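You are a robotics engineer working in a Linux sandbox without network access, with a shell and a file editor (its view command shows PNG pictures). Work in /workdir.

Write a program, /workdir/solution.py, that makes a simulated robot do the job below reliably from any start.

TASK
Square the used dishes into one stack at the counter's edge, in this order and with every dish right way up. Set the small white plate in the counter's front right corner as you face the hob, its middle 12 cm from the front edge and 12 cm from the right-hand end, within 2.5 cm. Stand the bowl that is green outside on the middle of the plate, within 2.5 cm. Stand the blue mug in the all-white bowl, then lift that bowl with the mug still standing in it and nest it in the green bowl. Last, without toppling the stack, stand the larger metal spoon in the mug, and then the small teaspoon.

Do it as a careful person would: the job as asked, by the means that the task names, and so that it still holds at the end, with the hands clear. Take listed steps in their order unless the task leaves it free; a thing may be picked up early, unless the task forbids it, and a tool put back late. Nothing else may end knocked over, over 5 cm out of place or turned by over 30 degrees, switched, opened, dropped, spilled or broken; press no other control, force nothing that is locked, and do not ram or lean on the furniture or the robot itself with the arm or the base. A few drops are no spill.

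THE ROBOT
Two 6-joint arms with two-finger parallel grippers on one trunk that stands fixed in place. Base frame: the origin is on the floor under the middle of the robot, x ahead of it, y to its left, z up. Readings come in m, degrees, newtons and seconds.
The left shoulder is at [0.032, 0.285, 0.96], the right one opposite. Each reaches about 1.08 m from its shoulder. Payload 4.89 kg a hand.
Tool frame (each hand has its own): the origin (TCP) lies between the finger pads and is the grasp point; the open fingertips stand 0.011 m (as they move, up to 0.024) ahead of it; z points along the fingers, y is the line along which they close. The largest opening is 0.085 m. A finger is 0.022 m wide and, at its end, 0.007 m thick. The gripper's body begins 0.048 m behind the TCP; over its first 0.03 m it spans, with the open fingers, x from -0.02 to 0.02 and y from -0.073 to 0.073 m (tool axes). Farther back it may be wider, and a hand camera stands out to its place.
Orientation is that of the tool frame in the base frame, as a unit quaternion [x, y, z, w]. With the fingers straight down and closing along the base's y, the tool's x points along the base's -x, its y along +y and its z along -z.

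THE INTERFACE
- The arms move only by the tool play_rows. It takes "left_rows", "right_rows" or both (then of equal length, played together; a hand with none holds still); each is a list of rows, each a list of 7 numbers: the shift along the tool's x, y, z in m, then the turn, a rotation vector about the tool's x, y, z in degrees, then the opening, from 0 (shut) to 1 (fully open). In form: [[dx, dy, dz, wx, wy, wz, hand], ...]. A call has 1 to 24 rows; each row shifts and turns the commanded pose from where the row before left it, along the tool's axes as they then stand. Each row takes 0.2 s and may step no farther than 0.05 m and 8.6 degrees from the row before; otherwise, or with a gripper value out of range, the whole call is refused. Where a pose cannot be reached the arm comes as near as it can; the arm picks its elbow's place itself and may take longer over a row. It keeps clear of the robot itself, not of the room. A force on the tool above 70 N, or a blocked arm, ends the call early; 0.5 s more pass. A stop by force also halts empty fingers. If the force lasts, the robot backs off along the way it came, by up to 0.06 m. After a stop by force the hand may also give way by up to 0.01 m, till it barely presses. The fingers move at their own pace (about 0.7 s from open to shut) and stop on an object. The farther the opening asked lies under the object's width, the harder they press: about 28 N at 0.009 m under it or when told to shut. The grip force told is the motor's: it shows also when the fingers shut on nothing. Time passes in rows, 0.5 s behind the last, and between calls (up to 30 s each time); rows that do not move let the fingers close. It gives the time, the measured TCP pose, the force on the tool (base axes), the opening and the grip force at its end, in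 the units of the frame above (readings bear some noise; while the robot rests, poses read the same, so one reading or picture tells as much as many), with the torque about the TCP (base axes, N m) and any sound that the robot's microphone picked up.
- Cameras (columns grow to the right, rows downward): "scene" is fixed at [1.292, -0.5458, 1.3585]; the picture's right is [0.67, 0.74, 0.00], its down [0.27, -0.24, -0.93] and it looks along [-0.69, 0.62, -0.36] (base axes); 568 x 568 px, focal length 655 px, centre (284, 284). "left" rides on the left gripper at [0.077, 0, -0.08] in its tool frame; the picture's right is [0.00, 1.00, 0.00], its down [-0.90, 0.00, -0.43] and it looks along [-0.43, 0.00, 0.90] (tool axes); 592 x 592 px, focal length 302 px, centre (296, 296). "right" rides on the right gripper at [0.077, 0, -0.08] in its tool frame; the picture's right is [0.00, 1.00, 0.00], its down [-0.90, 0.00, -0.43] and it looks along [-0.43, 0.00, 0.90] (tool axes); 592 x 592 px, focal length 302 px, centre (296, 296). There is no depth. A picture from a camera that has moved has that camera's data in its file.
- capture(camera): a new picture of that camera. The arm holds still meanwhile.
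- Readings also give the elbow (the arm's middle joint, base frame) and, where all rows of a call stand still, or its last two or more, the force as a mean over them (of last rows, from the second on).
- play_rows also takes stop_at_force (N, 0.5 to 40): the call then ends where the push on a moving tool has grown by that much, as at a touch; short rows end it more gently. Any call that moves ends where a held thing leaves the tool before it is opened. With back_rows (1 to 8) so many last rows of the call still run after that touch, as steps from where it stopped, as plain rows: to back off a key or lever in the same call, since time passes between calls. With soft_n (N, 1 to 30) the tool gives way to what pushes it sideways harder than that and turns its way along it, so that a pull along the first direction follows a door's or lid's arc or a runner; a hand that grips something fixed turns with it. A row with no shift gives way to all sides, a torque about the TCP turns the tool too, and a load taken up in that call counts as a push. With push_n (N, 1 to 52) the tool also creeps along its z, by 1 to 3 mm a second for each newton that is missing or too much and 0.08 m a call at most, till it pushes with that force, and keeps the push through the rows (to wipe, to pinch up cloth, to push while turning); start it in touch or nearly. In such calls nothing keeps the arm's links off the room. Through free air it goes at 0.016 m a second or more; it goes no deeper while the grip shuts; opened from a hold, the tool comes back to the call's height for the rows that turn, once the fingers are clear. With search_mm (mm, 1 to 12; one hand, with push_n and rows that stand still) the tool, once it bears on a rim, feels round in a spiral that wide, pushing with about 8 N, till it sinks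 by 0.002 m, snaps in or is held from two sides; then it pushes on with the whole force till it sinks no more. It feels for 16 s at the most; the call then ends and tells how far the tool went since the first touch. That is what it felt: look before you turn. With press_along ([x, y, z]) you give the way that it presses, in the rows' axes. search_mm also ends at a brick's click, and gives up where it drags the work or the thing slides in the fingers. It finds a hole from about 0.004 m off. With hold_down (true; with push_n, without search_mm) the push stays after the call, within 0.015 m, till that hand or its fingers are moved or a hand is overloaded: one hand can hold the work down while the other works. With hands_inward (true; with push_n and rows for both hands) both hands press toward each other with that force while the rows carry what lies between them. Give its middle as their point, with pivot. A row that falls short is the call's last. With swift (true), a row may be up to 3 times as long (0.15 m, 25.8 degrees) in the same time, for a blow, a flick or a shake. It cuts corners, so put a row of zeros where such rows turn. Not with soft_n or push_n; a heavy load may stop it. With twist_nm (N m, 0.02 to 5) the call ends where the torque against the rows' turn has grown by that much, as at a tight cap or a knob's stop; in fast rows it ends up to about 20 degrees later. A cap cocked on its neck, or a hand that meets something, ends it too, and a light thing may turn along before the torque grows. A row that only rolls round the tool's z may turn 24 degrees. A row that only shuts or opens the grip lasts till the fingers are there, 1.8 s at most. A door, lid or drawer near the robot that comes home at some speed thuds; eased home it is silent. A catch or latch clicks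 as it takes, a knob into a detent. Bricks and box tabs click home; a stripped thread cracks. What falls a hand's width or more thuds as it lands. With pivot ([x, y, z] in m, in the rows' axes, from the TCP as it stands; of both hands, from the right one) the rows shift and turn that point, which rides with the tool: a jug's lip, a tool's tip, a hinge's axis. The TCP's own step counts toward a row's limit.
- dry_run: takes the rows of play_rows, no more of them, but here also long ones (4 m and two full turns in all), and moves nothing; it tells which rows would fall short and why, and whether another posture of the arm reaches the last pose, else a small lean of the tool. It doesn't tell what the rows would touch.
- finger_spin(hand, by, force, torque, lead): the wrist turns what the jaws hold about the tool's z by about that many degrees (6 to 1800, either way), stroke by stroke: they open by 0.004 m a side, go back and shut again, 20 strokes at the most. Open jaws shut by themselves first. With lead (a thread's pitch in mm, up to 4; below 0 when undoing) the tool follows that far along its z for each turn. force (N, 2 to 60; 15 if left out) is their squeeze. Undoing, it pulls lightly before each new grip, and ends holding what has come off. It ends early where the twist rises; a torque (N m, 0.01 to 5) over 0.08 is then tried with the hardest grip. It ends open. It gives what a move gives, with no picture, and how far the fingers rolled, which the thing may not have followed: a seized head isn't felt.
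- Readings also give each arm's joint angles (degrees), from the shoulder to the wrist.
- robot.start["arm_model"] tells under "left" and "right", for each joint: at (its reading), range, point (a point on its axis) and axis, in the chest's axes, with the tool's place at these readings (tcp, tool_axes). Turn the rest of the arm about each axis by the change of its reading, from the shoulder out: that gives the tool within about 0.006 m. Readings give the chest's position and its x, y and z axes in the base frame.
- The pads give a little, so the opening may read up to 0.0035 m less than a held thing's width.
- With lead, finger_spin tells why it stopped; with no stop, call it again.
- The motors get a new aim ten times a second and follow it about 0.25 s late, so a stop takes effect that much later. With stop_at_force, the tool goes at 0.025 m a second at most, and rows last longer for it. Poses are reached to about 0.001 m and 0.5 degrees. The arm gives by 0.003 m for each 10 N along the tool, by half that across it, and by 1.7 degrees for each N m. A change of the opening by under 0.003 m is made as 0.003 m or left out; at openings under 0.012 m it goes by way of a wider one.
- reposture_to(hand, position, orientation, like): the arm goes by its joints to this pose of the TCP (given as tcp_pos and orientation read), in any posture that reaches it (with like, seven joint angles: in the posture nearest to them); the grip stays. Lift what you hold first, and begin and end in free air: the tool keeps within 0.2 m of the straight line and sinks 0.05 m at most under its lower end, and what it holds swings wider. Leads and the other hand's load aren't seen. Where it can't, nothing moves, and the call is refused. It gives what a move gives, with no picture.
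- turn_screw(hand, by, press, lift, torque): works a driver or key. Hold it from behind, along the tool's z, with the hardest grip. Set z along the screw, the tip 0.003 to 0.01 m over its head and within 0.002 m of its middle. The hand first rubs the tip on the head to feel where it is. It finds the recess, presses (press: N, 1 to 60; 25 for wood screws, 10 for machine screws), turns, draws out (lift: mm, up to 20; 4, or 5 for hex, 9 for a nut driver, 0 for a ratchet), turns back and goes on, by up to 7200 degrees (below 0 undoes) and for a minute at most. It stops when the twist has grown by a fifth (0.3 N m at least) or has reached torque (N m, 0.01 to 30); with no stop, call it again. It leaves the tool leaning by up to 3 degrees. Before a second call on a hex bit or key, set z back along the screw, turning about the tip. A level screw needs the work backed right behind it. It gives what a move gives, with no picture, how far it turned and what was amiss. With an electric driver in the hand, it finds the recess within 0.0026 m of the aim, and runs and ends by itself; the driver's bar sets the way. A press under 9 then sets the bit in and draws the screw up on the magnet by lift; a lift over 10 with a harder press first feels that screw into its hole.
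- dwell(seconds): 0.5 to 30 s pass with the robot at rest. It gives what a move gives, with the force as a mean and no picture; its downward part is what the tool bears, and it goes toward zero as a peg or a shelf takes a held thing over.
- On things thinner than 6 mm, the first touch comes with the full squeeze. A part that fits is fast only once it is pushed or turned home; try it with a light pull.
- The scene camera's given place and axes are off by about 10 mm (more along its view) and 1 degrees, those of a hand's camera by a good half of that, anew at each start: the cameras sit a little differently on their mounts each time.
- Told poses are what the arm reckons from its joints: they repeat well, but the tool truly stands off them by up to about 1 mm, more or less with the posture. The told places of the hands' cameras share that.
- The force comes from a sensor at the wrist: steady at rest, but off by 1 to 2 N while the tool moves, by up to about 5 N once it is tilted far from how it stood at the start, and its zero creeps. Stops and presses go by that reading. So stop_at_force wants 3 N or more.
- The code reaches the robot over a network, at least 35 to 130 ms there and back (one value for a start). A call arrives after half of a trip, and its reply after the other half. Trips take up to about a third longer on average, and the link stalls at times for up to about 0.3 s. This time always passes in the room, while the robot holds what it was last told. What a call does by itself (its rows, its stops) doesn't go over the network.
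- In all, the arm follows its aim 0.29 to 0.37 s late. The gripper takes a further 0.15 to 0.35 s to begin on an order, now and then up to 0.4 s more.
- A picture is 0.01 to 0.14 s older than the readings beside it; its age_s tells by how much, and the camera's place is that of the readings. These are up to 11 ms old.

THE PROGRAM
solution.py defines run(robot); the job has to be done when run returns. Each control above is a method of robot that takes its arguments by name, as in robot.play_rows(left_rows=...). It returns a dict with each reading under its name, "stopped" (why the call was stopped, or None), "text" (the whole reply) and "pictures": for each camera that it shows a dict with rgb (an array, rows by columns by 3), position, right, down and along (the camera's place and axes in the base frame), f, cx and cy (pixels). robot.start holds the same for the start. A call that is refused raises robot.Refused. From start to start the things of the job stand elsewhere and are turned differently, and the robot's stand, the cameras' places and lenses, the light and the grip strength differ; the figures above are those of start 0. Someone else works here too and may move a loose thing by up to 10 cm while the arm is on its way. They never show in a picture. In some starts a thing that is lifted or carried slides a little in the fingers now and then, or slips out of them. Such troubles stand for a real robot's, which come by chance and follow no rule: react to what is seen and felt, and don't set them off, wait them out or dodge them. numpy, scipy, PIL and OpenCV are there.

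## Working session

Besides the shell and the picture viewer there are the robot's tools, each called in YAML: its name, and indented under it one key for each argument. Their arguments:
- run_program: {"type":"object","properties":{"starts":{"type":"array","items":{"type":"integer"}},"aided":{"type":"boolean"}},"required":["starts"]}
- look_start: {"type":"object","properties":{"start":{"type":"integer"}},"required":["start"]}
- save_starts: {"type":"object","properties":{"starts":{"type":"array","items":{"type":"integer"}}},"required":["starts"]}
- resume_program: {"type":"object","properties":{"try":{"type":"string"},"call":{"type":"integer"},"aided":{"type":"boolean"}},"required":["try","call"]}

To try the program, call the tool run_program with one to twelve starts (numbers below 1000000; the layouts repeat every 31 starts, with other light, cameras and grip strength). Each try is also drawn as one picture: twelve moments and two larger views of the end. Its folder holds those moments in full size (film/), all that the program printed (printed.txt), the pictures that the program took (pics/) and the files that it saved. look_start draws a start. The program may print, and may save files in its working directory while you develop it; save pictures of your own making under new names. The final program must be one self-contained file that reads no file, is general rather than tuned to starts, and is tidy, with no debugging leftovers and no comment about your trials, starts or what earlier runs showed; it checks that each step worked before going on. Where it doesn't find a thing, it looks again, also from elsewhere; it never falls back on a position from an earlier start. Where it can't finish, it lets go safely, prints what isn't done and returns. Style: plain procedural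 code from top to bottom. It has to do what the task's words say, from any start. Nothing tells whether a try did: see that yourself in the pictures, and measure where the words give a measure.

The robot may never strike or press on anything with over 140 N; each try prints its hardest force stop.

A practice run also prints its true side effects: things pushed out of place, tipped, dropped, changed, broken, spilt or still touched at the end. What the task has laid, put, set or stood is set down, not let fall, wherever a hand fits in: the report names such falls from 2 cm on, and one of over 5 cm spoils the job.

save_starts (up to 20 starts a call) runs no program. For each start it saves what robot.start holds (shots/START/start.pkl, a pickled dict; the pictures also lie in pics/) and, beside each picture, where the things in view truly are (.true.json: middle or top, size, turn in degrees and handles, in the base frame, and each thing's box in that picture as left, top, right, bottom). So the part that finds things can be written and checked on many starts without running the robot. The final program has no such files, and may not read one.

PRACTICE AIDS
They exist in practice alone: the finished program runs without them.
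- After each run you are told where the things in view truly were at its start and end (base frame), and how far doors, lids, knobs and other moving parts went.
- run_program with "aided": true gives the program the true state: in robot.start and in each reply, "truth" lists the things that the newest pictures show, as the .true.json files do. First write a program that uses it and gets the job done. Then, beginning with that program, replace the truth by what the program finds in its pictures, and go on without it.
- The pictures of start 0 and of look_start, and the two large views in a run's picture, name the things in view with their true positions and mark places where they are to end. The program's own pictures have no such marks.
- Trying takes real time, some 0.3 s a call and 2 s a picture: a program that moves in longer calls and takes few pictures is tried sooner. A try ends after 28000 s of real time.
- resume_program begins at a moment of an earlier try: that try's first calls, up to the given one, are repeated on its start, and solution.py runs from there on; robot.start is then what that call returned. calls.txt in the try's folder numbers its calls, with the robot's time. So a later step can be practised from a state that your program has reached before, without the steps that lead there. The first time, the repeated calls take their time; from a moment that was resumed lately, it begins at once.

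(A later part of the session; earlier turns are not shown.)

```bash
cd /workdir && awk '/PLAN mug/{f=1} f' runs/023_start13/log.txt | head -100 | cut -c1-200
```

```text
[51] PLAN mug right az 130 z [  0.  -0. -10.] spin 0
[53] spot mug True sup [1.0] [ 856.7 -350.8 1002.8] tilt 0.9 err[-0.   0.3 -1.7] T(yaw -159 tilt 0) handle 204
[54]    . right n15 [0.8331, -0.3226, 1.0448] F [0.0, -0.1, 0.4] w 0.0268 gf 0.1 
[55] spot mug True sup [1.0] [ 856.9 -350.8 1003.1] tilt 0.7 err[ 0.2  0.4 -1.4] T(yaw -159 tilt 0) handle 204
[56]    . right n9 [0.8341, -0.3235, 1.0002] F [-0.3, 0.6, -0.4] w 0.0268 gf 0.0 
[57]    . right n3 [0.8341, -0.3236, 1.0005] F [-0.5, 0.7, -0.3] w 0.0064 gf 22.6 
[58]    . right n7 [0.8341, -0.3237, 1.0249] F [0.7, -0.6, -4.0] w 0.0064 gf 23.2 
[58] route right zmax 1.101 zmed 1.082 n 45
[59]    . right n24 [0.6098, -0.0031, 1.069] F [0.7, -0.8, -2.7] w 0.0056 gf 21.7 
[60]    . right n12 [0.4786, 0.1845, 1.095] F [0.1, -0.5, -3.3] w 0.0056 gf 22.0 
[61] gauge mug sup [1.0, 1.0, 1.0, 0.64] [ -0.6 -36.8   0.2] tilt 2.8 err[-0.6 -1.   0.5] T(yaw -163 tilt 2)
[61] spot white bowl True sup [1.0] [494.  154.5 977.5] tilt 0.8 err[ 0.  -0.5 -0.5] T(yaw -36 tilt 0) 
[62]    . right n22 [0.4772, 0.1842, 1.0183] F [0.7, 0.2, -2.8] w 0.0056 gf 21.7 in row 22 (right hand): TOUCH; the
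[63]    . right n3 [0.4772, 0.1842, 1.0183] F [0.4, 0.6, 0.1] w 0.026 gf 0.0 
[66] MOVED mug [ 485.  152. 1047.] -> [483. 150. 971.] tilt 1
[66] spot mug True sup [1.0] [ 500.3  155.7 1016.5] tilt 1.5 err[-1.   0.4 -2. ] T(yaw -164 tilt 1) handle 196
[66] PLAN white bowl right az -100 z [ 0.7  4.  -9.1] spin 0
[68] spot white bowl True sup [1.0] [493.5 154.1 976.6] tilt 0.7 err[-0.5 -0.9 -1.4] T(yaw -36 tilt 0) 
[69]    . right n15 [0.4768, 0.0626, 1.0215] F [0.6, -0.1, 0.5] w 0.022 gf 0.1 
[70] spot white bowl True sup [1.0] [493.8 154.2 977.3] tilt 0.7 err[-0.2 -0.8 -0.7] T(yaw -36 tilt 0) 
[71]    . right n9 [0.4813, 0.0809, 0.9822] F [0.2, 0.4, -0.2] w 0.022 gf 0.0 
[72]    . right n3 [0.4817, 0.0814, 0.9821] F [0.7, -1.7, 0.3] w 0.0064 gf 22.9 
[73]    . right n7 [0.481, 0.0806, 1.0072] F [0.6, -0.4, -6.3] w 0.01 gf 22.8 
[73] route right zmax 1.079 zmed 1.043 n 33
[74]    . right n24 [0.512, -0.3443, 1.0779] F [-0.6, 0.0, -6.2] w 0.0128 gf 22.9 
[75]    . right n1 [0.5107, -0.3499, 1.0785] F [0.4, -0.1, -6.9] w 0.0128 gf 22.9 
[76] gauge white bowl sup [0.22, 0.16, 0.0, 0.58] [ 0.3 66.1 33. ] tilt 0.7 err[ 4.2 20.9 39.7] T(yaw -33 tilt 32)
[76] spot green bowl True sup [0.78] [ 523.6 -277.2  981.3] tilt 0.4 err[ 0.6  0.8 -2.7] T(yaw -90 tilt 0) 
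[77]    . right n20 [0.5106, -0.3505, 1.0403] F [0.7, 0.1, -4.7] w 0.008 gf 22.9 in row 12 (right hand): TOUCH; the
[77] route right zmax 1.080 zmed 1.078 n 6
[78]    . right n5 [0.5106, -0.3502, 1.0783] F [0.6, 0.3, -4.7] w 0.0096 gf 23.2 
[79] gauge white bowl sup [0.2, 0.24, 0.27, 0.0] [ 0.3 66.1 33. ] tilt 0.4 err[ 2.1 30.5 49.9] T(yaw -31 tilt 41)
[79] spot green bowl False sup [0.48, 0.19] [ 523.6 -277.2  981.3] tilt 0.4 err[-0.4  6.8 -2.7] T(yaw -94 tilt 0) 
[79] PRINT Trying again: the white bowl did not go onto its seat.
[79] route right zmax 1.078 zmed 1.045 n 33
[80]    . right n24 [0.5475, -0.1927, 1.0685] F [-0.8, -0.9, 0.9] w 0.0 gf 18.9 in row 11 (right hand): the held thing left the tool; the commanded pose is now th
[80] PRINT Trying again: the white bowl slipped out of the fingers.
[81]    . right n3 [0.5484, -0.1939, 1.0703] F [0.4, -2.8, 5.5] w 0.0184 gf 0.0 
[84] MOVED side plate [ 523. -279.  920.] -> [ 525. -275.  932.] tilt 14
[84] MOVED scrap bowl [ 524. -284.  950.] -> [ 544. -187.  964.] tilt 54
[84] MOVED mug [ 508. -271. 1006.] -> [ 537. -119.  981.] tilt 83
[84] MOVED cereal bowl [ 521. -308.  991.] -> [ 549. -164.  975.] tilt 54
[84] spot mug False sup [0.29] [ 566.5 -118.6 1016.5] tilt 0.0 err[ 10.5   2.  -12. ] T(yaw 175 tilt 83) handle -164
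[84] spot mug False sup [0.33] [ 566.5 -118.6 1016.5] tilt 0.0 err[ 10.5   2.  -12. ] T(yaw 175 tilt 83) handle -164
[84] spot mug False sup [0.33, 0.44, 0.38, 0.37, 0.37, 0.33] [ 566.5 -118.6 1016.5] tilt 0.0 err[ 10.5   2.  -12. ] T(yaw 175 tilt 83) handle -164
[86] spot mug False sup [0.28] [ 566.5 -118.6 1016.5] tilt 0.0 err[ 10.5   2.  -12. ] T(yaw 175 tilt 83) handle -164
[86] spot mug False sup [0.26] [ 566.5 -118.6 1016.5] tilt 0.0 err[ 10.5   2.  -12. ] T(yaw 175 tilt 83) handle -164
[86] spot mug False sup [0.26, 0.17, 0.29, 0.28, 0.47, 0.28] [ 566.5 -118.6 1016.5] tilt 0.0 err[ 10.5   2.  -12. ] T(yaw 175 tilt 83) handle -164
[88] spot mug False sup [0.31] [ 566.5 -118.6 1016.5] tilt 0.0 err[ 10.5   2.  -12. ] T(yaw 175 tilt 83) handle -164
[88] spot mug False sup [0.32, 0.37] [ 566.5 -118.6 1016.5] tilt 0.0 err[ 10.5   2.  -12. ] T(yaw 175 tilt 83) handle -164
[88] spot mug False sup [0.4, 0.39, 0.19, 0.36, 0.3, 0.24] [ 566.5 -118.6 1016.5] tilt 0.0 err[ 10.5   2.  -12. ] T(yaw 175 tilt 83) handle -164
[90] spot mug False sup [0.26] [ 566.5 -118.6 1016.5] tilt 0.0 err[ 10.5   2.  -12. ] T(yaw 175 tilt 83) handle -164
[90] spot mug False sup [0.33] [ 566.5 -118.6 1016.5] tilt 0.0 err[ 10.5   2.  -12. ] T(yaw 175 tilt 83) handle -164
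[90] spot mug False sup [0.43, 0.34, 0.3, 0.36, 0.35, 0.34] [ 566.5 -118.6 1016.5] tilt 0.0 err[ 10.5   2.  -12. ] T(yaw 175 tilt 83) handle -164
[92] spot mug False sup [0.45] [ 566.5 -118.6 1016.5] tilt 0.0 err[ 10.5   2.  -12. ] T(yaw 175 tilt 83) handle -164
[92] spot mug False sup [0.37, 0.23, 0.32] [ 566.5 -118.6 1016.5] tilt 0.0 err[ 10.5   2.  -12. ] T(yaw 175 tilt 83) handle -164
[92] spot mug False sup [0.4, 0.32, 0.51, 0.36, 0.3, 0.38] [ 566.5 -118.6 1016.5] tilt 0.0 err[ 10.5   2.  -12. ] T(yaw 175 tilt 83) handle -164
[94] spot mug False sup [0.0] [ 566.5 -118.6 1016.5] tilt 0.0 err[ 10.5   2.  -12. ] T(yaw 175 tilt 83) handle -164
[94] spot mug False sup [] [ 566.5 -118.6 1016.5] tilt 0.0 err[ 10.5   2.  -12. ] T(yaw 175 tilt 83) handle -164
[94] spot mug False sup [0.23, 0.54, 0.54, 0.53, 0.44, 0.42] [ 566.5 -118.6 1016.5] tilt 0.0 err[ 10.5   2.  -12. ] T(yaw 175 tilt 83) handle -164
[96] spot mug False sup [0.0] [ 566.5 -118.6 1016.5] tilt 0.0 err[ 10.5   2.  -12. ] T(yaw 175 tilt 83) handle -164
[96] spot mug False sup [] [ 566.5 -118.6 1016.5] tilt 0.0 err[ 10.5   2.  -12. ] T(yaw 175 tilt 83) handle -164
[96] spot mug False sup [0.53, 0.41, 0.44, 0.24, 0.26, 0.26] [ 566.5 -118.6 1016.5] tilt 0.0 err[ 10.5   2.  -12. ] T(yaw 175 tilt 83) handle -164
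[98] spot mug False sup [0.0] [ 566.5 -118.6 1016.5] tilt 0.0 err[ 10.5   2.  -12. ] T(yaw 175 tilt 83) handle -164
[98] spot mug False sup [] [ 566.5 -118.6 1016.5] tilt 0.0 err[ 10.5   2.  -12. ] T(yaw 175 tilt 83) handle -164
[98] spot mug False sup [0.45, 0.51, 0.3, 0.42, 0.37, 0.14] [ 566.5 -118.6 1016.5] tilt 0.0 err[ 10.5   2.  -12. ] T(yaw 175 tilt 83) handle -164
[102] spot mug False sup [0.0] [ 566.5 -118.6 1016.5] tilt 0.0 err[ 10.5   2.  -12. ] T(yaw 175 tilt 83) handle -164
[102] spot mug False sup [] [ 566.5 -118.6 1016.5] tilt 0.0 err[ 10.5   2.  -12. ] T(yaw 175 tilt 83) handle -164
[102] spot mug False sup [0.4, 0.38, 0.3, 0.36, 0.26, 0.35] [ 566.5 -118.6 1016.5] tilt 0.0 err[ 10.5   2.  -12. ] T(yaw 175 tilt 83) handle -164
[104] spot mug False sup [0.0] [ 566.5 -118.6 1016.5] tilt 0.0 err[ 10.5   2.  -12. ] T(yaw 175 tilt 83) handle -164
[104] spot mug False sup [] [ 566.5 -118.6 1016.5] tilt 0.0 err[ 10.5   2.  -12. ] T(yaw 175 tilt 83) handle -164
[104] spot mug False sup [0.33, 0.37, 0.44, 0.55, 0.28, 0.39] [ 566.5 -118.6 1016.5] tilt 0.0 err[ 10.5   2.  -12. ] T(yaw 175 tilt 83) handle -164
[106] spot mug False sup [0.0] [ 566.5 -118.6 1016.5] tilt 0.0 err[ 10.5   2.  -12. ] T(yaw 175 tilt 83) handle -164
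[106] spot mug False sup [] [ 566.5 -118.6 1016.5] tilt 0.0 err[ 10.5   2.  -12. ] T(yaw 175 tilt 83) handle -164
[106] spot mug False sup [0.27, 0.38, 0.17, 0.0, 0.33, 0.42] [ 566.5 -118.6 1016.5] tilt 0.0 err[ 10.5   2.  -12. ] T(yaw 175 tilt 83) handle -164
[108] spot mug False sup [0.0] [ 566.5 -118.6 1016.5] tilt 0.0 err[ 10.5   2.  -12. ] T(yaw 175 tilt 83) handle -164
[108] spot mug False sup [] [ 566.5 -118.6 1016.5] tilt 0.0 err[ 10.5   2.  -12. ] T(yaw 175 tilt 83) handle -164
[108] spot mug False sup [0.41, 0.47, 0.33, 0.38, 0.4, 0.43] [ 566.5 -118.6 1016.5] tilt 0.0 err[ 10.5   2.  -12. ] T(yaw 175 tilt 83) handle -164
[110] spot mug False sup [0.0] [ 566.5 -118.6 1016.5] tilt 0.0 err[ 10.5   2.  -12. ] T(yaw 175 tilt 83) handle -164
[110] spot mug False sup [] [ 566.5 -118.6 1016.5] tilt 0.0 err[ 10.5   2.  -12. ] T(yaw 175 tilt 83) handle -164
[110] spot mug False sup [0.45, 0.47, 0.0, 0.0, 0.0, 0.0] [ 566.5 -118.6 1016.5] tilt 0.0 err[ 10.5   2.  -12. ] T(yaw 175 tilt 83) handle -164
[112] spot mug False sup [0.0] [ 566.5 -118.6 1016.5] tilt 0.0 err[ 10.5   2.  -12. ] T(yaw 175 tilt 83) handle -164
[112] spot mug False sup [] [ 566.5 -118.6 1016.5] tilt 0.0 err[ 10.5   2.  -12. ] T(yaw 175 tilt 83) handle -164
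[112] spot mug False sup [0.29, 0.31, 0.38, 0.4, 0.38, 0.38] [ 566.5 -118.6 1016.5] tilt 0.0 err[ 10.5   2.  -12. ] T(yaw 175 tilt 83) handle -164
[114] spot mug False sup [0.0] [ 566.5 -118.6 1016.5] tilt 0.0 err[ 10.5   2.  -12. ] T(yaw 175 tilt 83) handle -164
[114] spot mug False sup [] [ 566.5 -118.6 1016.5] tilt 0.0 err[ 10.5   2.  -12. ] T(yaw 175 tilt 83) handle -164
[114] spot mug False sup [0.27, 0.2, 0.35, 0.32, 0.4, 0.26] [ 566.5 -118.6 1016.5] tilt 0.0 err[ 10.5   2.  -12. ] T(yaw 175 tilt 83) handle -164
[114] PRINT Trying again: the mug is nowhere to be seen.
[115]    . left n3 [0.7857, 0.8269, 1.1844] F [-0.2, 0.4, -1.1] w 0.0852 gf 0.0 
[119] spot mug False sup [0.25] [ 566.5 -118.6 1016.5] tilt 0.0 err[ 10.5   2.  -12. ] T(yaw 175 tilt 83) handle -164
[119] spot mug False sup [0.37] [ 566.5 -118.6 1016.5] tilt 0.0 err[ 10.5   2.  -12. ] T(yaw 175 tilt 83) handle -164
[119] spot mug False sup [0.25, 0.39, 0.33, 0.4, 0.3, 0.25] [ 566.5 -118.6 1016.5] tilt 0.0 err[ 10.5   2.  -12. ] T(yaw 175 tilt 83) handle -164
[121] spot mug False sup [0.25] [ 566.5 -118.6 1016.5] tilt 0.0 err[ 10.5   2.  -12. ] T(yaw 175 tilt 83) handle -164
[121] spot mug False sup [] [ 566.5 -118.6 1016.5] tilt 0.0 err[ 10.5   2.  -12. ] T(yaw 175 tilt 83) handle -164
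[121] spot mug False sup [0.23, 0.3, 0.28, 0.24, 0.33, 0.42] [ 566.5 -118.6 1016.5] tilt 0.0 err[ 10.5   2.  -12. ] T(yaw 175 tilt 83) handle -164
[123] spot mug False sup [0.24] [ 566.5 -118.6 1016.5] tilt 0.0 err[ 10.5   2.  -12. ] T(yaw 175 tilt 83) handle -164
[123] spot mug False sup [0.36] [ 566.5 -118.6 1016.5] tilt 0.0 err[ 10.5   2.  -12. ] T(yaw 175 tilt 83) handle -164
[123] spot mug False sup [0.33, 0.42, 0.41, 0.28, 0.36, 0.3] [ 566.5 -118.6 1016.5] tilt 0.0 err[ 10.5   2.  -12. ] T(yaw 175 tilt 83) handle -164
[125] spot mug False sup [0.3] [ 566.5 -118.6 1016.5] tilt 0.0 err[ 10.5   2.  -12. ] T(yaw 175 tilt 83) handle -164
[125] spot mug False sup [0.33, 0.23] [ 566.5 -118.6 1016.5] tilt 0.0 err[ 10.5   2.  -12. ] T(yaw 175 tilt 83) handle -164
```

```bash
cd /workdir; wc -l src/*.py; cat src/a_head.py src/b_vision.py
```

```text
   66 src/a_head.py
  278 src/b_vision.py
   94 src/c_spoons.py
  265 src/d_motion.py
  352 src/e_dishes.py
  322 src/f_stand.py
 1377 total
"""Stack a plate, two bowls, a mug and two spoons in the front right corner of the counter.

Lengths are in metres, angles in degrees and places in the base frame. A dish is known by
the middle of its rim, a spoon by the end of its handle and the heading of its head.
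"""
import itertools
from types import SimpleNamespace

import cv2
import numpy as np
from scipy.optimize import least_squares
from scipy.spatial.transform import Rotation, Slerp

X, Y, UP = np.eye(3)
FLAT = X + Y
HANDS = ('left', 'right')

PLATE, GREEN, WHITE, MUG = 'plate', 'green bowl', 'white bowl', 'mug'
SPOON, TEASPOON = 'large spoon', 'teaspoon'
RADIUS = {PLATE: 0.1, GREEN: 0.0743, WHITE: 0.075, MUG: 0.0387}
HEIGHT = {PLATE: 0.02, GREEN: 0.068, WHITE: 0.068, MUG: 0.095}
BOWL_TAPER, BOWL_CURVE, WALL = 0.12, 5.5, 0.005
LENGTH = {SPOON: 0.189, TEASPOON: 0.14}
# A lying spoon from the end of its handle: place, half width and height, in thousandths of its length.
SPOON_SHAPE = np.array([
    [0, 0, 10], [10, 23, 11], [42, 35, 15], [210, 34, 36], [320, 29, 52], [420, 24, 70], [530, 20, 83],
    [645, 19, 88], [677, 25, 82], [698, 53, 76], [720, 72, 74], [741, 86, 72], [783, 100, 70],
    [831, 105, 68], [889, 97, 66], [931, 83, 65], [974, 58, 64], [995, 30, 63], [1000, 0, 63]]) / 1000


# ---------------------------------------------------------------- geometry

def norm(vectors):
    return np.linalg.norm(vectors, axis=-1)


def dot(a, b):
    return np.sum(a * b, -1)


def unit(vectors):
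    return vectors / (norm(vectors)[..., None] + 1e-12)


def turn(axis, angle):
    return Rotation.from_rotvec(np.radians(angle) * unit(np.asarray(axis, float))).as_matrix()


def heading(angle):
    angle = np.radians(angle)
    return np.stack([np.cos(angle), np.sin(angle), 0 * angle], -1)


def bearing(vector):
    return np.degrees(np.arctan2(vector[..., 1], vector[..., 0]))


def wrap(angle):
    return (angle + 180) % 360 - 180


def tool(yaw, pitch=0, roll=0):
    """Tool axes: fingers down, then swung up by pitch towards the heading yaw."""
    return turn(UP, yaw) @ turn(Y, 180 - pitch) @ turn(UP, roll)


# ---------------------------------------------------------------- cameras

def make_view(hand, picture, opening):
    """A picture with the part that the fingers leave free and its log brightness."""
    rgb = picture['rgb'].astype(np.float32)
    smooth = cv2.GaussianBlur(rgb, (0, 0), 0.8)
    row, column = np.mgrid[:rgb.shape[0], :rgb.shape[1]]
    down = (row - picture['cy']) / picture['f']
    aside = np.abs(column - picture['cx']) / picture['f']
    between = (aside < 4.2 * opening - 0.03) & (down < 0.75)
    beside = (aside > 5.5 * opening + 0.2) & (down < 0.35)
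    told = np.column_stack([picture['right'], picture['down'], picture['along']])
    return SimpleNamespace(
        hand=hand, rgb=smooth, free=((down < 0.08) | between | beside).astype(np.float32),
        white=np.log(smooth.min(2) + 12), grey=np.log(smooth.mean(2) + 12),
        told=(np.array(picture['position']), told), eye=np.array(picture['position']), axes=told,
        f=picture['f'], centre=np.array([picture['cx'], picture['cy']]) - 0.5)


def remount(view, mount):
    """Correct a view by how its camera sits: a shift and a rotation vector in camera axes."""
    eye, axes = view.told
    view.eye = eye + axes @ mount[:3]
    view.axes = axes @ Rotation.from_rotvec(mount[3:]).as_matrix()


def project(view, points):
    local = (points - view.eye) @ view.axes
    depth = local[..., 2:]
    return np.where(depth > 0.02, view.centre + view.f * local[..., :2] / np.maximum(depth, 0.02), -99)


def on_level(view, pixels, height):
    """The points at that height which these pixels show."""
    rays = np.column_stack([(pixels - view.centre) / view.f, np.ones(len(pixels))]) @ view.axes.T
    return view.eye + rays * (height - view.eye[2]) / rays[:, 2:]


def sample(image, pixels):
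    """The image's values at an array of pixels (at least 2-D), zero outside it."""
    grid = pixels.reshape(len(pixels), -1, 2).astype(np.float32)
    values = cv2.remap(image, grid, None, cv2.INTER_LINEAR)
    return values.reshape(pixels.shape[:-1] + image.shape[2:])


def seen(view, pixels):
    return sample(view.free, pixels) > 0.99


def level_grid(middle, span, height, step):
    """A square grid of points at one height: rows run along x, columns along y."""
    offsets = np.arange(-span, span + step / 2, step)
    return np.array([middle[0], middle[1], height]) + offsets[:, None, None] * X + offsets[None, :, None] * Y


def matched_pixels(views):
    """Pixels that show the same speck in two views, for all pairs of views."""
    sift = cv2.SIFT_create(nfeatures=2500, contrastThreshold=0.012)
    found = []
    for view in views:
        image = (16 * np.sqrt(view.rgb.mean(2))).clip(0, 255).astype(np.uint8)
        points, codes = sift.detectAndCompute(image, view.free.astype(np.uint8))
        found.append((np.array([point.pt for point in points]) - 0.25, codes))
    pairs = []
    for i, j in itertools.combinations(range(len(views)), 2):
        if min(len(found[i][0]), len(found[j][0])) < 20 or norm(views[i].eye - views[j].eye) > 0.5:
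            continue
        best = cv2.BFMatcher().knnMatch(found[i][1], found[j][1], k=2)
        kept = np.array([(a.queryIdx, a.trainIdx) for a, b in best if a.distance < 0.8 * b.distance])
        if len(kept) >= 12:
            pairs.append((views[i], views[j], found[i][0][kept[:, 0]], found[j][0][kept[:, 1]]))
    return pairs


def calibrate(views):
    """The counter's height and the mounts of both hand cameras, from the grain of the counter."""
    def gaps(pairs, height):
        return [(on_level(a, at_a, height) - on_level(b, at_b, height))[:, :2] for a, b, at_a, at_b in pairs]

    def misfit(guess):
        for view in views:
            remount(view, guess[1:7] if view.hand == 'left' else guess[7:])
        return np.concatenate([np.concatenate(gaps(pairs, guess[0])).ravel() * 1000, guess[1:] * 30])

    matches = matched_pixels(views)
    if not matches:
        return None
    lowest = min(view.eye[2] for view in views)
    levels = np.arange(lowest - 0.6, lowest - 0.1, 0.005)
    top = max(levels, key=lambda z: np.exp(-(norm(np.concatenate(gaps(matches, z))) / 0.012) ** 2).sum())
    guess = np.r_[top, np.zeros(12)]
    for limit in (0.03, 0.004, 0.0015):
        pairs = []
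        for (a, b, at_a, at_b), gap in zip(matches, gaps(matches, guess[0])):
            good = (norm(gap) < limit) & (norm(on_level(a, at_a, guess[0]) - a.eye) < 0.65)
            if good.sum() >= 8:
                pairs.append((a, b, at_a[good], at_b[good]))
        support = [sum(len(at_a) for a, b, at_a, _ in pairs if a.hand == b.hand == hand) for hand in HANDS]
        if min(support) < 80:
            return None
        guess = least_squares(misfit, guess, loss='cauchy', f_scale=limit * 250, x_scale=0.01).x
        misfit(guess)
    return guess[0], {'left': guess[1:7], 'right': guess[7:]}


# ---------------------------------------------------------------- finding the corner and the dishes

def find_corner(views, top):
    """The counter's front right corner and the directions of its right-hand end and front edge."""
    step, side = 0.002, 130
    square = level_grid([0, 0], 0.45, 0, step)
    best = (0, None)
    for skew in range(-6, 7):
        grid = square @ turn(UP, skew).T + [0.55, -0.35, top]
        total, count = np.zeros((2, 2) + grid.shape[:2])
        for view in views:
            pixels = project(view, grid)
            image = cv2.blur(sample(view.grey, pixels), (3, 3))
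            valid = cv2.erode(seen(view, pixels).astype(np.uint8), np.ones((9, 9), np.uint8))
            for axis in (0, 1):
                drop = np.roll(image, 2, axis) - np.roll(image, -2, axis)
                total[axis] += np.clip(drop, -0.5, 0.5) * valid
                count[axis] += valid
        edge = total / (count + 1)
        front = cv2.blur(edge[0], (side, 1), anchor=(0, 0), borderType=cv2.BORDER_CONSTANT)
        end = cv2.blur(edge[1], (1, side), anchor=(0, 0), borderType=cv2.BORDER_CONSTANT)
        score = np.sqrt(front.clip(0) * end.clip(0))
        if score.max() > best[0]:
            best = (score.max(), (grid.reshape(-1, 3)[score.argmax()], heading(skew), heading(skew + 90)))
    return best[1] if best[0] > 0.1 else None


def rim_candidates(views, radius, height, middle, span):
    """The likeliest middles of a bright rim of this size, the best first."""
    step = radius / 30
    grid = level_grid(middle, span + radius + 0.01, height, step)
    offsets = level_grid([0, 0], 34, 0, 1)[..., :2]
    band = np.exp(-0.5 * ((norm(offsets) - 30) / 0.9) ** 2).astype(np.float32)
    band /= band.sum()
    total, count = np.zeros((2,) + grid.shape[:2])
    for view in views:
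        pixels = project(view, grid)
        valid = cv2.erode(seen(view, pixels).astype(np.float32), np.ones((5, 5), np.uint8))
        valid *= norm((grid - view.eye) * FLAT) < 1.7 * (view.eye[2] - height) + radius
        slope = np.stack(np.gradient(cv2.GaussianBlur(sample(view.white, pixels), (0, 0), 0.8)), -1)
        slope *= (valid / (norm(slope) + 0.05))[..., None]
        for axis in (0, 1):
            inward = (-band * unit(offsets)[..., axis]).astype(np.float32)
            total += cv2.filter2D(slope[..., axis], -1, inward, borderType=cv2.BORDER_CONSTANT)
        count += cv2.filter2D(valid, -1, band, borderType=cv2.BORDER_CONSTANT)
    score = total / (count + 0.5)
    peaks = (score == cv2.dilate(score, np.ones((21, 21)))) & (score > 0.12)
    peaks &= norm(grid[..., :2] - middle[:2]) < span
    return grid[peaks][np.argsort(-score[peaks])][:6]


def wall_radius(name, depth):
    """A dish's outer radius at a depth below its rim."""
    return RADIUS[name] - (name in (GREEN, WHITE)) * (BOWL_TAPER * depth + BOWL_CURVE * depth ** 2)


def ring(name, depth=0.0, margin=0.0):
    """Points round a dish at a depth (one, or one for each point), from the middle of its rim."""
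    depth = np.reshape(depth, (-1, 1))
    return (wall_radius(name, depth) + margin) * heading(np.arange(0, 360, 3)) - depth * UP


def placed(points, pose):
    """Points of a dish whose pose is the middle of its rim and a small tilt about x and y in radians."""
    return pose[:3] + Rotation.from_rotvec([pose[3], pose[4], 0]).apply(points)


def relative(point, pose):
    return Rotation.from_rotvec([-pose[3], -pose[4], 0]).apply(point - pose[:3])


def white_outline(view, name, pose):
    """Where the white of a dish ends as a camera sees it: at the rim, or on the white bowl's outer wall."""
    if name != WHITE:
        return ring(name)
    eye = relative(view.eye, pose)
    beyond = np.maximum(unit(ring(name)) @ eye - RADIUS[name] - BOWL_TAPER * eye[2], 0)
    return ring(name, np.clip(np.sqrt(eye[2] ** 2 + beyond / BOWL_CURVE) - eye[2], 0, 0.045))


def rim_edges(view, name, pose, reach):
    """Where the picture darkens outwards within reach of the outline: its points, their pixels and normals."""
    outline = white_outline(view, name, pose)
    pixels = project(view, placed(outline, pose))
    along = unit(np.roll(pixels, -1, 0) - np.roll(pixels, 1, 0))
    normals = along[:, ::-1] * [1, -1]
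    normals *= np.sign(np.sum(normals * (pixels - pixels.mean(0))))
    width = np.maximum(2.0, reach * view.f / norm(placed(outline, pose) - view.eye))
    offsets = np.linspace(-1, 1, 41) * width[:, None]
    line = pixels[:, None] + offsets[..., None] * normals[:, None]
    inner, outer = (sample(view.white, line + shift * normals[:, None]) for shift in (-0.8, 0.8))
    drop = np.exp(inner) - np.exp(outer)
    index, peak = np.arange(len(pixels)), drop.argmax(1)
    visible = seen(view, line[:, ::10]).all(1) & seen(view, line[:, -1:] + 2 * normals[:, None])[:, 0]
    good = visible & (peak > 0) & (peak < 40) & ((inner - outer)[index, peak] > 0.035)
    return outline[good], line[index, peak][good], normals[good], visible.sum()


def fit_rim(views, name, middle, loose, tilt, axis=UP, least=70, pinch=None):
    """Fit a dish's rim to the pictures. Its height may give by about loose and its tilt by tilt degrees.

    The wall of a held dish is kept in the pinch of the fingers.
    Returns its middle, its axis and the share of its outline in view (of least points in 120, if fewer
    are in view) that the pictures bear out.
    """
    start = np.r_[middle, np.cross(UP, axis)[:2]]
    stiffness = 2 / np.array([1, 1, loose, np.radians(tilt), np.radians(tilt)])

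    def misfit(pose):
        return np.concatenate([dot(project(view, placed(points, pose)) - pixels, normals)
                               for view, (points, pixels, normals, _) in zip(views, edges) if len(points)])

    def off_wall(pose):
        if pinch is None:
            return 0
        point = relative(pinch, pose)
        return norm(point[:2]) - wall_radius(name, -point[2]) + WALL / 2

    def cost(pose, scale):
        off = misfit(pose) / scale
        return np.r_[np.sign(off) * np.sqrt(np.log1p(off ** 2)), (pose - start) * stiffness, off_wall(pose) * 2000]

    pose = start
    for reach, scale in ((0.008, 4.0), (0.004, 2.0), (0.002, 1.0)):
        edges = [rim_edges(view, name, pose, reach) for view in views]
        if sum(len(edge[0]) for edge in edges) < 20:
            return SimpleNamespace(middle=np.array(middle), axis=UP, support=0.0)
        pose = least_squares(cost, pose, args=(scale,), x_scale=[1, 1, 1, 10, 10], max_nfev=20).x
    support = np.sum(np.abs(misfit(pose)) < 1.2) / max(least, sum(edge[3] for edge in edges))
    return SimpleNamespace(middle=pose[:3], axis=placed(UP, pose) - pose[:3], support=support)


def is_blue(rgb):
    return (rgb[..., 2] > 1.45 * rgb[..., 0] + 4) & (rgb[..., 2] > 1.3 * rgb[..., 1] + 3)


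def is_green(rgb):
    return (rgb[..., 1] > 1.45 * rgb[..., 0] + 4) & (rgb[..., 1] > 1.3 * rgb[..., 2] + 4)


def wall_share(views, name, middle, coloured):
    """The share of a dish's outer wall that has this colour, or None if no view shows the wall."""
    points = middle + ring(name, 0.014)
    normals = unit(np.cross(np.cross(UP, ring(name)), ring(name, 0.012) - ring(name, 0.016)))
    colours = []
    for view in views:
        facing = dot(unit(view.eye - points), normals) > 0.15
        pixels = project(view, points)[:, None]
        colours.extend(coloured(sample(view.rgb, pixels))[facing & seen(view, pixels)[:, 0], 0])
    return np.mean(colours) if len(colours) >= 8 else None


def handle_bearing(views, middle, expected):
    """The heading of the mug's handle: where it is seen, or else where the mug hides it."""
    angles = np.arange(0, 360, 4)
    bow = [(0.050, 0.019), (0.058, 0.019), (0.066, 0.024), (0.071, 0.035), (0.069, 0.05), (0.06, 0.065)]
    points = np.stack([middle + out * heading(angles) - below * UP for out, below in bow], 1)
    rim = middle + ring(MUG, margin=0.003)
    votes, count = np.zeros((2, len(angles)))
    for view in views:
        body = project(view, np.vstack([rim, rim - HEIGHT[MUG] * UP]))
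        if body.min() == -99:
            continue
        clear = view.free.copy()
        cv2.fillConvexPoly(clear, cv2.convexHull(body.astype(np.int32)), 0)
        pixels = project(view, points)
        valid = sample(clear, pixels) > 0.99
        votes += (is_blue(sample(view.rgb, pixels)) & valid).sum(1)
        count += valid.sum(1)
    score = (votes + 0.6 + 0.1 * np.cos(np.radians(angles - expected))) / (count + 2)
    return angles[sum(np.roll(score, shift) for shift in (-1, 0, 1)).argmax()]
```

```bash
cd /workdir; cat src/d_motion.py
```

```text
# ---------------------------------------------------------------- the arms and the room they need

SHOULDER = np.array([0.06, -0.42, 0.96])
JOINT_RANGE = np.array([[-170, 170], [-95, 112], [8, 160], [-20, 230], [12, 146], [-175, 175]])
CAMERA = np.array([0.077, 0, -0.08])
FINGERTIP, WRIST = 0.0237, 0.242
# The hand as balls in tool axes: x, y, z and radius. The first six are the fingers and knuckles.
HAND_BALLS = np.array([
    [0, 0.012, 0.012, 0.011], [0, -0.012, 0.012, 0.011], [0, 0.024, -0.025, 0.016], [0, -0.024, -0.025, 0.016],
    [0, 0.048, -0.063, 0.02], [0, -0.048, -0.063, 0.02], [0, 0, -0.09, 0.04], [0, 0, -0.13, 0.045],
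    [0, 0, -0.18, 0.045], [0.08, 0, -0.095, 0.03]])
ARM_RADII = np.array([0.055, 0.055, 0.055, 0.045, 0.045, 0.06, 0.07, 0.055, 0.07, 0.08])
# Room left for whatever else stands at the back: from this far behind the front edge, this high.
BACK_ROOM = np.array([[0, 0], [0.29, 0.032], [0.41, 0.085], [0.41, 0.19]])


class Trouble(Exception):
    """Something went wrong that a fresh try at the step may mend."""


def posture(hand, pos, rot):
    """Joint angles for tool poses (nan out of reach), and the middles of balls that cover hand and arm."""
    flip = np.array([1, -1 if hand == 'left' else 1, 1])
    palm = pos[..., None, :] + np.einsum('...ij,kj->...ki', rot, HAND_BALLS[:, :3])
    thumb, finger = rot[..., 0] * flip, rot[..., 2] * flip
    wrist = pos * flip - WRIST * finger - SHOULDER
    with np.errstate(invalid='ignore'):
        swivel = bearing(wrist) - np.degrees(np.arcsin(0.134 / norm(wrist * FLAT)))
        ahead, aside = heading(swivel), heading(swivel + 90)
        dip = np.arctan2(-dot(finger, ahead), -finger[..., 2])
        out, high = dot(wrist, ahead) - 0.1 * np.cos(dip), wrist[..., 2] + 0.1 * np.sin(dip)
        bend = np.arccos((out ** 2 + high ** 2 - 0.425 ** 2 - 0.392 ** 2) / (2 * 0.425 * 0.392))
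        sway = np.arccos(dot(finger, aside))
    lean = np.arctan2(out, high) - np.arctan2(0.392 * np.sin(bend), 0.425 + 0.392 * np.cos(bend))
    forward = np.cos(dip) * dot(thumb, ahead) - np.sin(dip) * thumb[..., 2]
    upward = np.sin(dip) * dot(thumb, ahead) + np.cos(dip) * thumb[..., 2]
    roll = np.arctan2(np.sin(sway) * dot(thumb, aside) + np.cos(sway) * upward, -forward)
    angles = np.degrees(np.stack([np.radians(swivel), lean, bend, lean + bend - dip, sway, roll], -1))
    elbow = 0.425 * (np.sin(lean)[..., None] * ahead + np.cos(lean)[..., None] * UP)
    cuff, offset = out[..., None] * ahead + high[..., None] * UP, 0.136 * aside
    links = [wrist, cuff + offset, cuff, (2 * cuff + elbow) / 3, (cuff + 2 * elbow) / 3, elbow,
             elbow + offset, elbow / 2 + offset, offset, 0 * offset]
    return angles, np.concatenate([palm, (np.stack(links, -2) + SHOULDER) * flip], -2)


def other(hand):
    return HANDS[hand == 'left']


def rest_pose(hand):
    return np.array([0.36, 0.8 if hand == 'left' else -0.8, 1.2]), tool(0)


def freedom(hand, angles, balls):
    """How far postures are from the joints' ends in degrees, or -1 where the robot would touch itself."""
    radii = np.r_[HAND_BALLS[:, 3], ARM_RADII]
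    idle = posture(other(hand), *rest_pose(other(hand)))[1]
    apart = norm(balls[..., :15, None, :] - idle) - radii[:15, None] - radii
    folded = norm(balls[..., :10, None, :] - balls[..., None, 13:, :]) - radii[:10, None] - radii[13:]
    spare = np.minimum(angles - JOINT_RANGE[:, 0], JOINT_RANGE[:, 1] - angles).min(-1)
    return np.where((apart.min((-1, -2)) > 0.06) & (folded.min((-1, -2)) > 0.01), spare, -1)


def obstacles(w, skip):
    """What stands on the counter, as upright cylinders: x, y, the height of the top and the radius."""
    found = [[*rim.middle, RADIUS[name]] for name, rim in w.rim.items() if name not in skip]
    if MUG in w.rim and MUG not in skip:
        mouth = w.rim[MUG].middle
        found.append([*(mouth + 0.06 * heading(w.handle) - 0.012 * UP), 0.018])
        found += [[*(mouth + 0.055 * heading(lean) + 0.07 * UP), 0.025]
                  for name, lean in w.standing.items() if name not in skip]
    return np.array(found).reshape(-1, 4)


def gaps(w, middles, radii, depths, skip):
    """The level and the upright gap from each part to each obstacle, the counter and its back first.

    A part reaches by its radius to the sides and by its depth downwards.
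    """
    things = obstacles(w, skip)
    level = np.concatenate([BACK_ROOM[:, 0] - ((middles - w.corner) @ w.inward)[..., None],
                            norm(middles[..., None, :2] - things[:, :2]) - things[:, 3]], -1)
    upright = (middles[..., 2] - depths)[..., None] - np.r_[w.top + BACK_ROOM[:, 1], things[:, 2]]
    return level - radii[:, None], upright


def body_gaps(w, balls, skip):
    """The gaps of the hand, wrist and forearm. Only the arm is kept above the tallest pots."""
    radii = np.r_[HAND_BALLS[:, 3], ARM_RADII[:5]]
    level, upright = gaps(w, balls[..., :15, :], radii, radii, skip)
    upright[..., :8, 3] = upright[..., 9, 3] = 1
    return level, upright


def strain(w, hand, pos, rot, skip=()):
    """The cost of tool poses for being tight, awkward or stretched (inf if impossible), and their joint angles."""
    angles, balls = posture(hand, pos, rot)
    spare = freedom(hand, angles, balls)
    level, upright = body_gaps(w, balls, skip)
    upright[..., :6, :3] = upright[..., 6, 0] = 1
    room = np.maximum(level, upright).min((-1, -2))
    cost = np.clip(1 - spare / 30, 0, 1) ** 2 + np.clip(1 - room / 0.03, 0, None) ** 2
    cost += 3 * np.clip((47 - angles[..., 2]) / 36, 0, 1) ** 2
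    return np.where((spare > 3) & (room > -0.012), cost, np.inf), angles


# ---------------------------------------------------------------- moving

def tcp(w, hand):
    return np.array(w.read[hand + '_tcp_pos']), Rotation.from_quat(w.read[hand + '_orientation']).as_matrix()


def sweep(start, begin, pos, rot, spin=0, bow=0, lever=0):
    """Poses from one to another, turning about the upright by spin more than needed.

    The point that lies lever behind the TCP goes straight, or bowed sideways.
    """
    quaternion = Rotation.from_matrix(rot @ begin.T).as_quat()
    twist = wrap(np.degrees(2 * np.arctan2(quaternion[2], quaternion[3])))
    swing = Rotation.from_matrix(turn(UP, -twist) @ rot @ begin.T).as_rotvec()
    count = int(max(norm(pos - start) / 0.015, abs(twist + spin) / 4, np.degrees(norm(swing)) / 4)) + 2
    share = np.linspace(0, 1, count)[:, None]
    turns = Rotation.from_rotvec(np.radians(twist + spin) * share * UP) * Rotation.from_rotvec(share * swing)
    axes = turns.as_matrix() @ begin
    first, last = start - lever * begin[:, 2], pos - lever * rot[:, 2]
    pivots = first + share * (last - first) + bow * np.sin(np.pi * share) * np.cross(UP, last - first)
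    return pivots + lever * axes[..., 2], axes


def route(w, hand, start, begin, pos, rot):
    """The lowest way from one pose to another that leaves room under the hand and its load, or None."""
    load = w.load
    margin, skip = (0.015, load.skip) if load else (0.03, ())
    best = (np.inf, None)
    for spin, bow, lever in itertools.product((0, 360, -360), (0, 0.12, -0.12, 0.25, -0.25), (0, WRIST)):
        places, axes = sweep(start, begin, pos, rot, spin, bow, lever)
        level, upright = body_gaps(w, posture(hand, places, axes)[1], skip)
        lift = np.where(level < margin, margin - upright, 0).max((1, 2)).clip(0)
        cost = abs(spin) / 720 + abs(bow) / 20 + lever / 5
        if load:
            middles = places[:, None] + np.einsum('nij,kj->nki', axes, load.parts[:, :3])
            level, upright = gaps(w, middles, load.parts[:, 3], load.parts[:, 4], skip)
            upright[..., 3] = 1
            upright[..., 0] -= 0.015
            lift = np.maximum(lift, np.where(level < 0.012, margin - upright, 0).max((1, 2)))
            inside = np.minimum((middles - w.corner) @ w.inward, (middles - w.corner) @ w.along).mean(1)
            cost += np.clip(0.13 - inside, 0, None).mean()
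        else:
            lift = np.maximum(lift, w.top + HEIGHT[MUG] + 0.045 - places[:, 2])
        index = np.arange(len(lift))
        places = places + (lift - 0.012 * np.abs(index - index[:, None])).max(1)[:, None] * UP
        places, axes = np.vstack([start, places, pos]), np.concatenate([[begin], axes, [rot]])
        angles, balls = posture(hand, places, axes)
        spare = freedom(hand, angles, balls)[3:]
        cost += places[:, 2].mean()
        if spare.min() > 0 and np.abs(np.diff(angles, axis=0)).max() < 60 and cost < best[0]:
            best = (cost, (places, axes))
    return best[1]


def play(w, hand, rows, **options):
    """Play rows as far as they reach; tell whether they ended at a touch. A lost load or a stop is trouble."""
    for first in range(0, len(rows), 24):
        w.read = w.robot.play_rows(**{hand + '_rows': rows[first:first + 24]}, **options)
        stopped = w.read['stopped'] or ''
        if w.load and w.load.hand == hand and ('left the tool' in stopped or w.read[hand + '_grip_width'] < 0.001):
            name = w.load.name
            lose_load(w)
            raise Trouble(f'the {name} slipped out of the fingers')
        if 'as much as was asked' in stopped:
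            return True
        if stopped:
            raise Trouble(f'the {hand} arm was stopped')
        if 'out of reach' in w.read['text']:
            break
    return False


def follow(w, hand, places, axes, step, touch=None):
    """Take the tool through poses by rows of up to step; tell whether a push of touch newtons ended it."""
    turns = Rotation.from_matrix(axes)
    swings = np.degrees((turns[:-1].inv() * turns[1:]).magnitude())
    effort = np.maximum(norm(np.diff(places, axis=0)) / step, swings / min(7.5, 250 * step))
    effort = np.r_[0, np.cumsum(effort + 1e-6)]
    paces = np.ones(int(effort[-1]) + 1)
    if touch is None:
        paces = np.r_[0.3, 0.65, paces[1:], 0.65, 0.3]
    marks = np.minimum(np.r_[0, np.cumsum(paces)] / paces.sum(), 1) * effort[-1]
    stops = np.column_stack([np.interp(marks, effort, part) for part in places.T])
    turns = Slerp(effort, turns)(marks)
    rows = np.column_stack([turns[:-1].inv().apply(np.diff(stops, axis=0)),
                            (turns[:-1].inv() * turns[1:]).as_rotvec(degrees=True),
                            np.full(len(paces), w.opening[hand])])
    return play(w, hand, rows.tolist(), **({'stop_at_force': touch} if touch else {}))


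def slide(w, hand, pos, rot=None, step=0.015, touch=None):
    """Move the tool straight to a pose; tell whether it was stopped by a touch."""
    start, begin = tcp(w, hand)
    return follow(w, hand, *sweep(start, begin, pos, begin if rot is None else rot), step, touch)


def travel(w, hand, pos, rot):
    """Bring a hand to a pose over whatever lies between, with the other hand at rest."""
    if w.busy == other(hand):
        rest(w)
    w.busy = hand
    step = 0.022 if w.load else 0.04
    way = route(w, hand, *tcp(w, hand), pos, rot)
    if way is None and not (w.load and w.load.name in RADIUS):
        midway = np.array([0.55, np.clip(tcp(w, hand)[0][1], -0.3, 0.4), w.top + 0.2])
        upright = route(w, hand, *tcp(w, hand), midway, tool(bearing(midway - rest_pose(hand)[0] * Y)))
        if upright is not None:
            follow(w, hand, *upright, step)
            way = route(w, hand, *tcp(w, hand), pos, rot)
    if way is None:
        raise Trouble(f'the {hand} arm has no way to go')
    follow(w, hand, *way, step)
    if norm(tcp(w, hand)[0] - pos) > 0.015 or np.trace(tcp(w, hand)[1].T @ rot) < 2.98:
        raise Trouble(f'the {hand} arm fell short')


def rest(w):
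    """Put the working hand aside."""
    if w.busy:
        travel(w, w.busy, *rest_pose(w.busy))
        w.busy = None


def set_fingers(w, hand, opening):
    w.opening[hand] = opening
    play(w, hand, [[0, 0, 0, 0, 0, 0, opening]] * 3)


def back_off(w, hand, distance=0.045):
    pos, rot = tcp(w, hand)
    slide(w, hand, pos - distance * rot[:, 2])


def look(w, hand):
    view = make_view(hand, w.robot.capture(camera=hand)['pictures'][hand], w.read[hand + '_grip_width'])
    remount(view, w.mounts[hand])
    return view


def look_at(w, place, distance, pitch, avoid=()):
    """A picture of a place, from a heading well away from those to avoid; also that heading."""
    sight = unit(np.array([-0.15, 0, 1]))
    options = list(itertools.product(range(-180, 180, 20), (0, 12, 24)))
    rot = np.array([tool(yaw, pitch + more) for yaw, more in options])
    pos = place - rot @ (distance * sight + CAMERA)
    penalty = [more / 10 + 3 * sum(abs(wrap(yaw - used)) < 50 for used in avoid) for yaw, more in options]
    choices = []
    for hand in HANDS:
        cost, angles = strain(w, hand, pos, rot)
        turning = np.abs(angles - posture(hand, *tcp(w, hand))[0]).max(1)
        cost = np.nan_to_num(cost + penalty + turning / 180 + (hand != w.busy), nan=np.inf, posinf=np.inf)
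        choices.append((cost.min(), hand, cost.argmin()))
    cost, hand, best = min(choices)
    if np.isinf(cost):
        return None, 0
    travel(w, hand, pos[best], rot[best])
    return look(w, hand), options[best][0]
```

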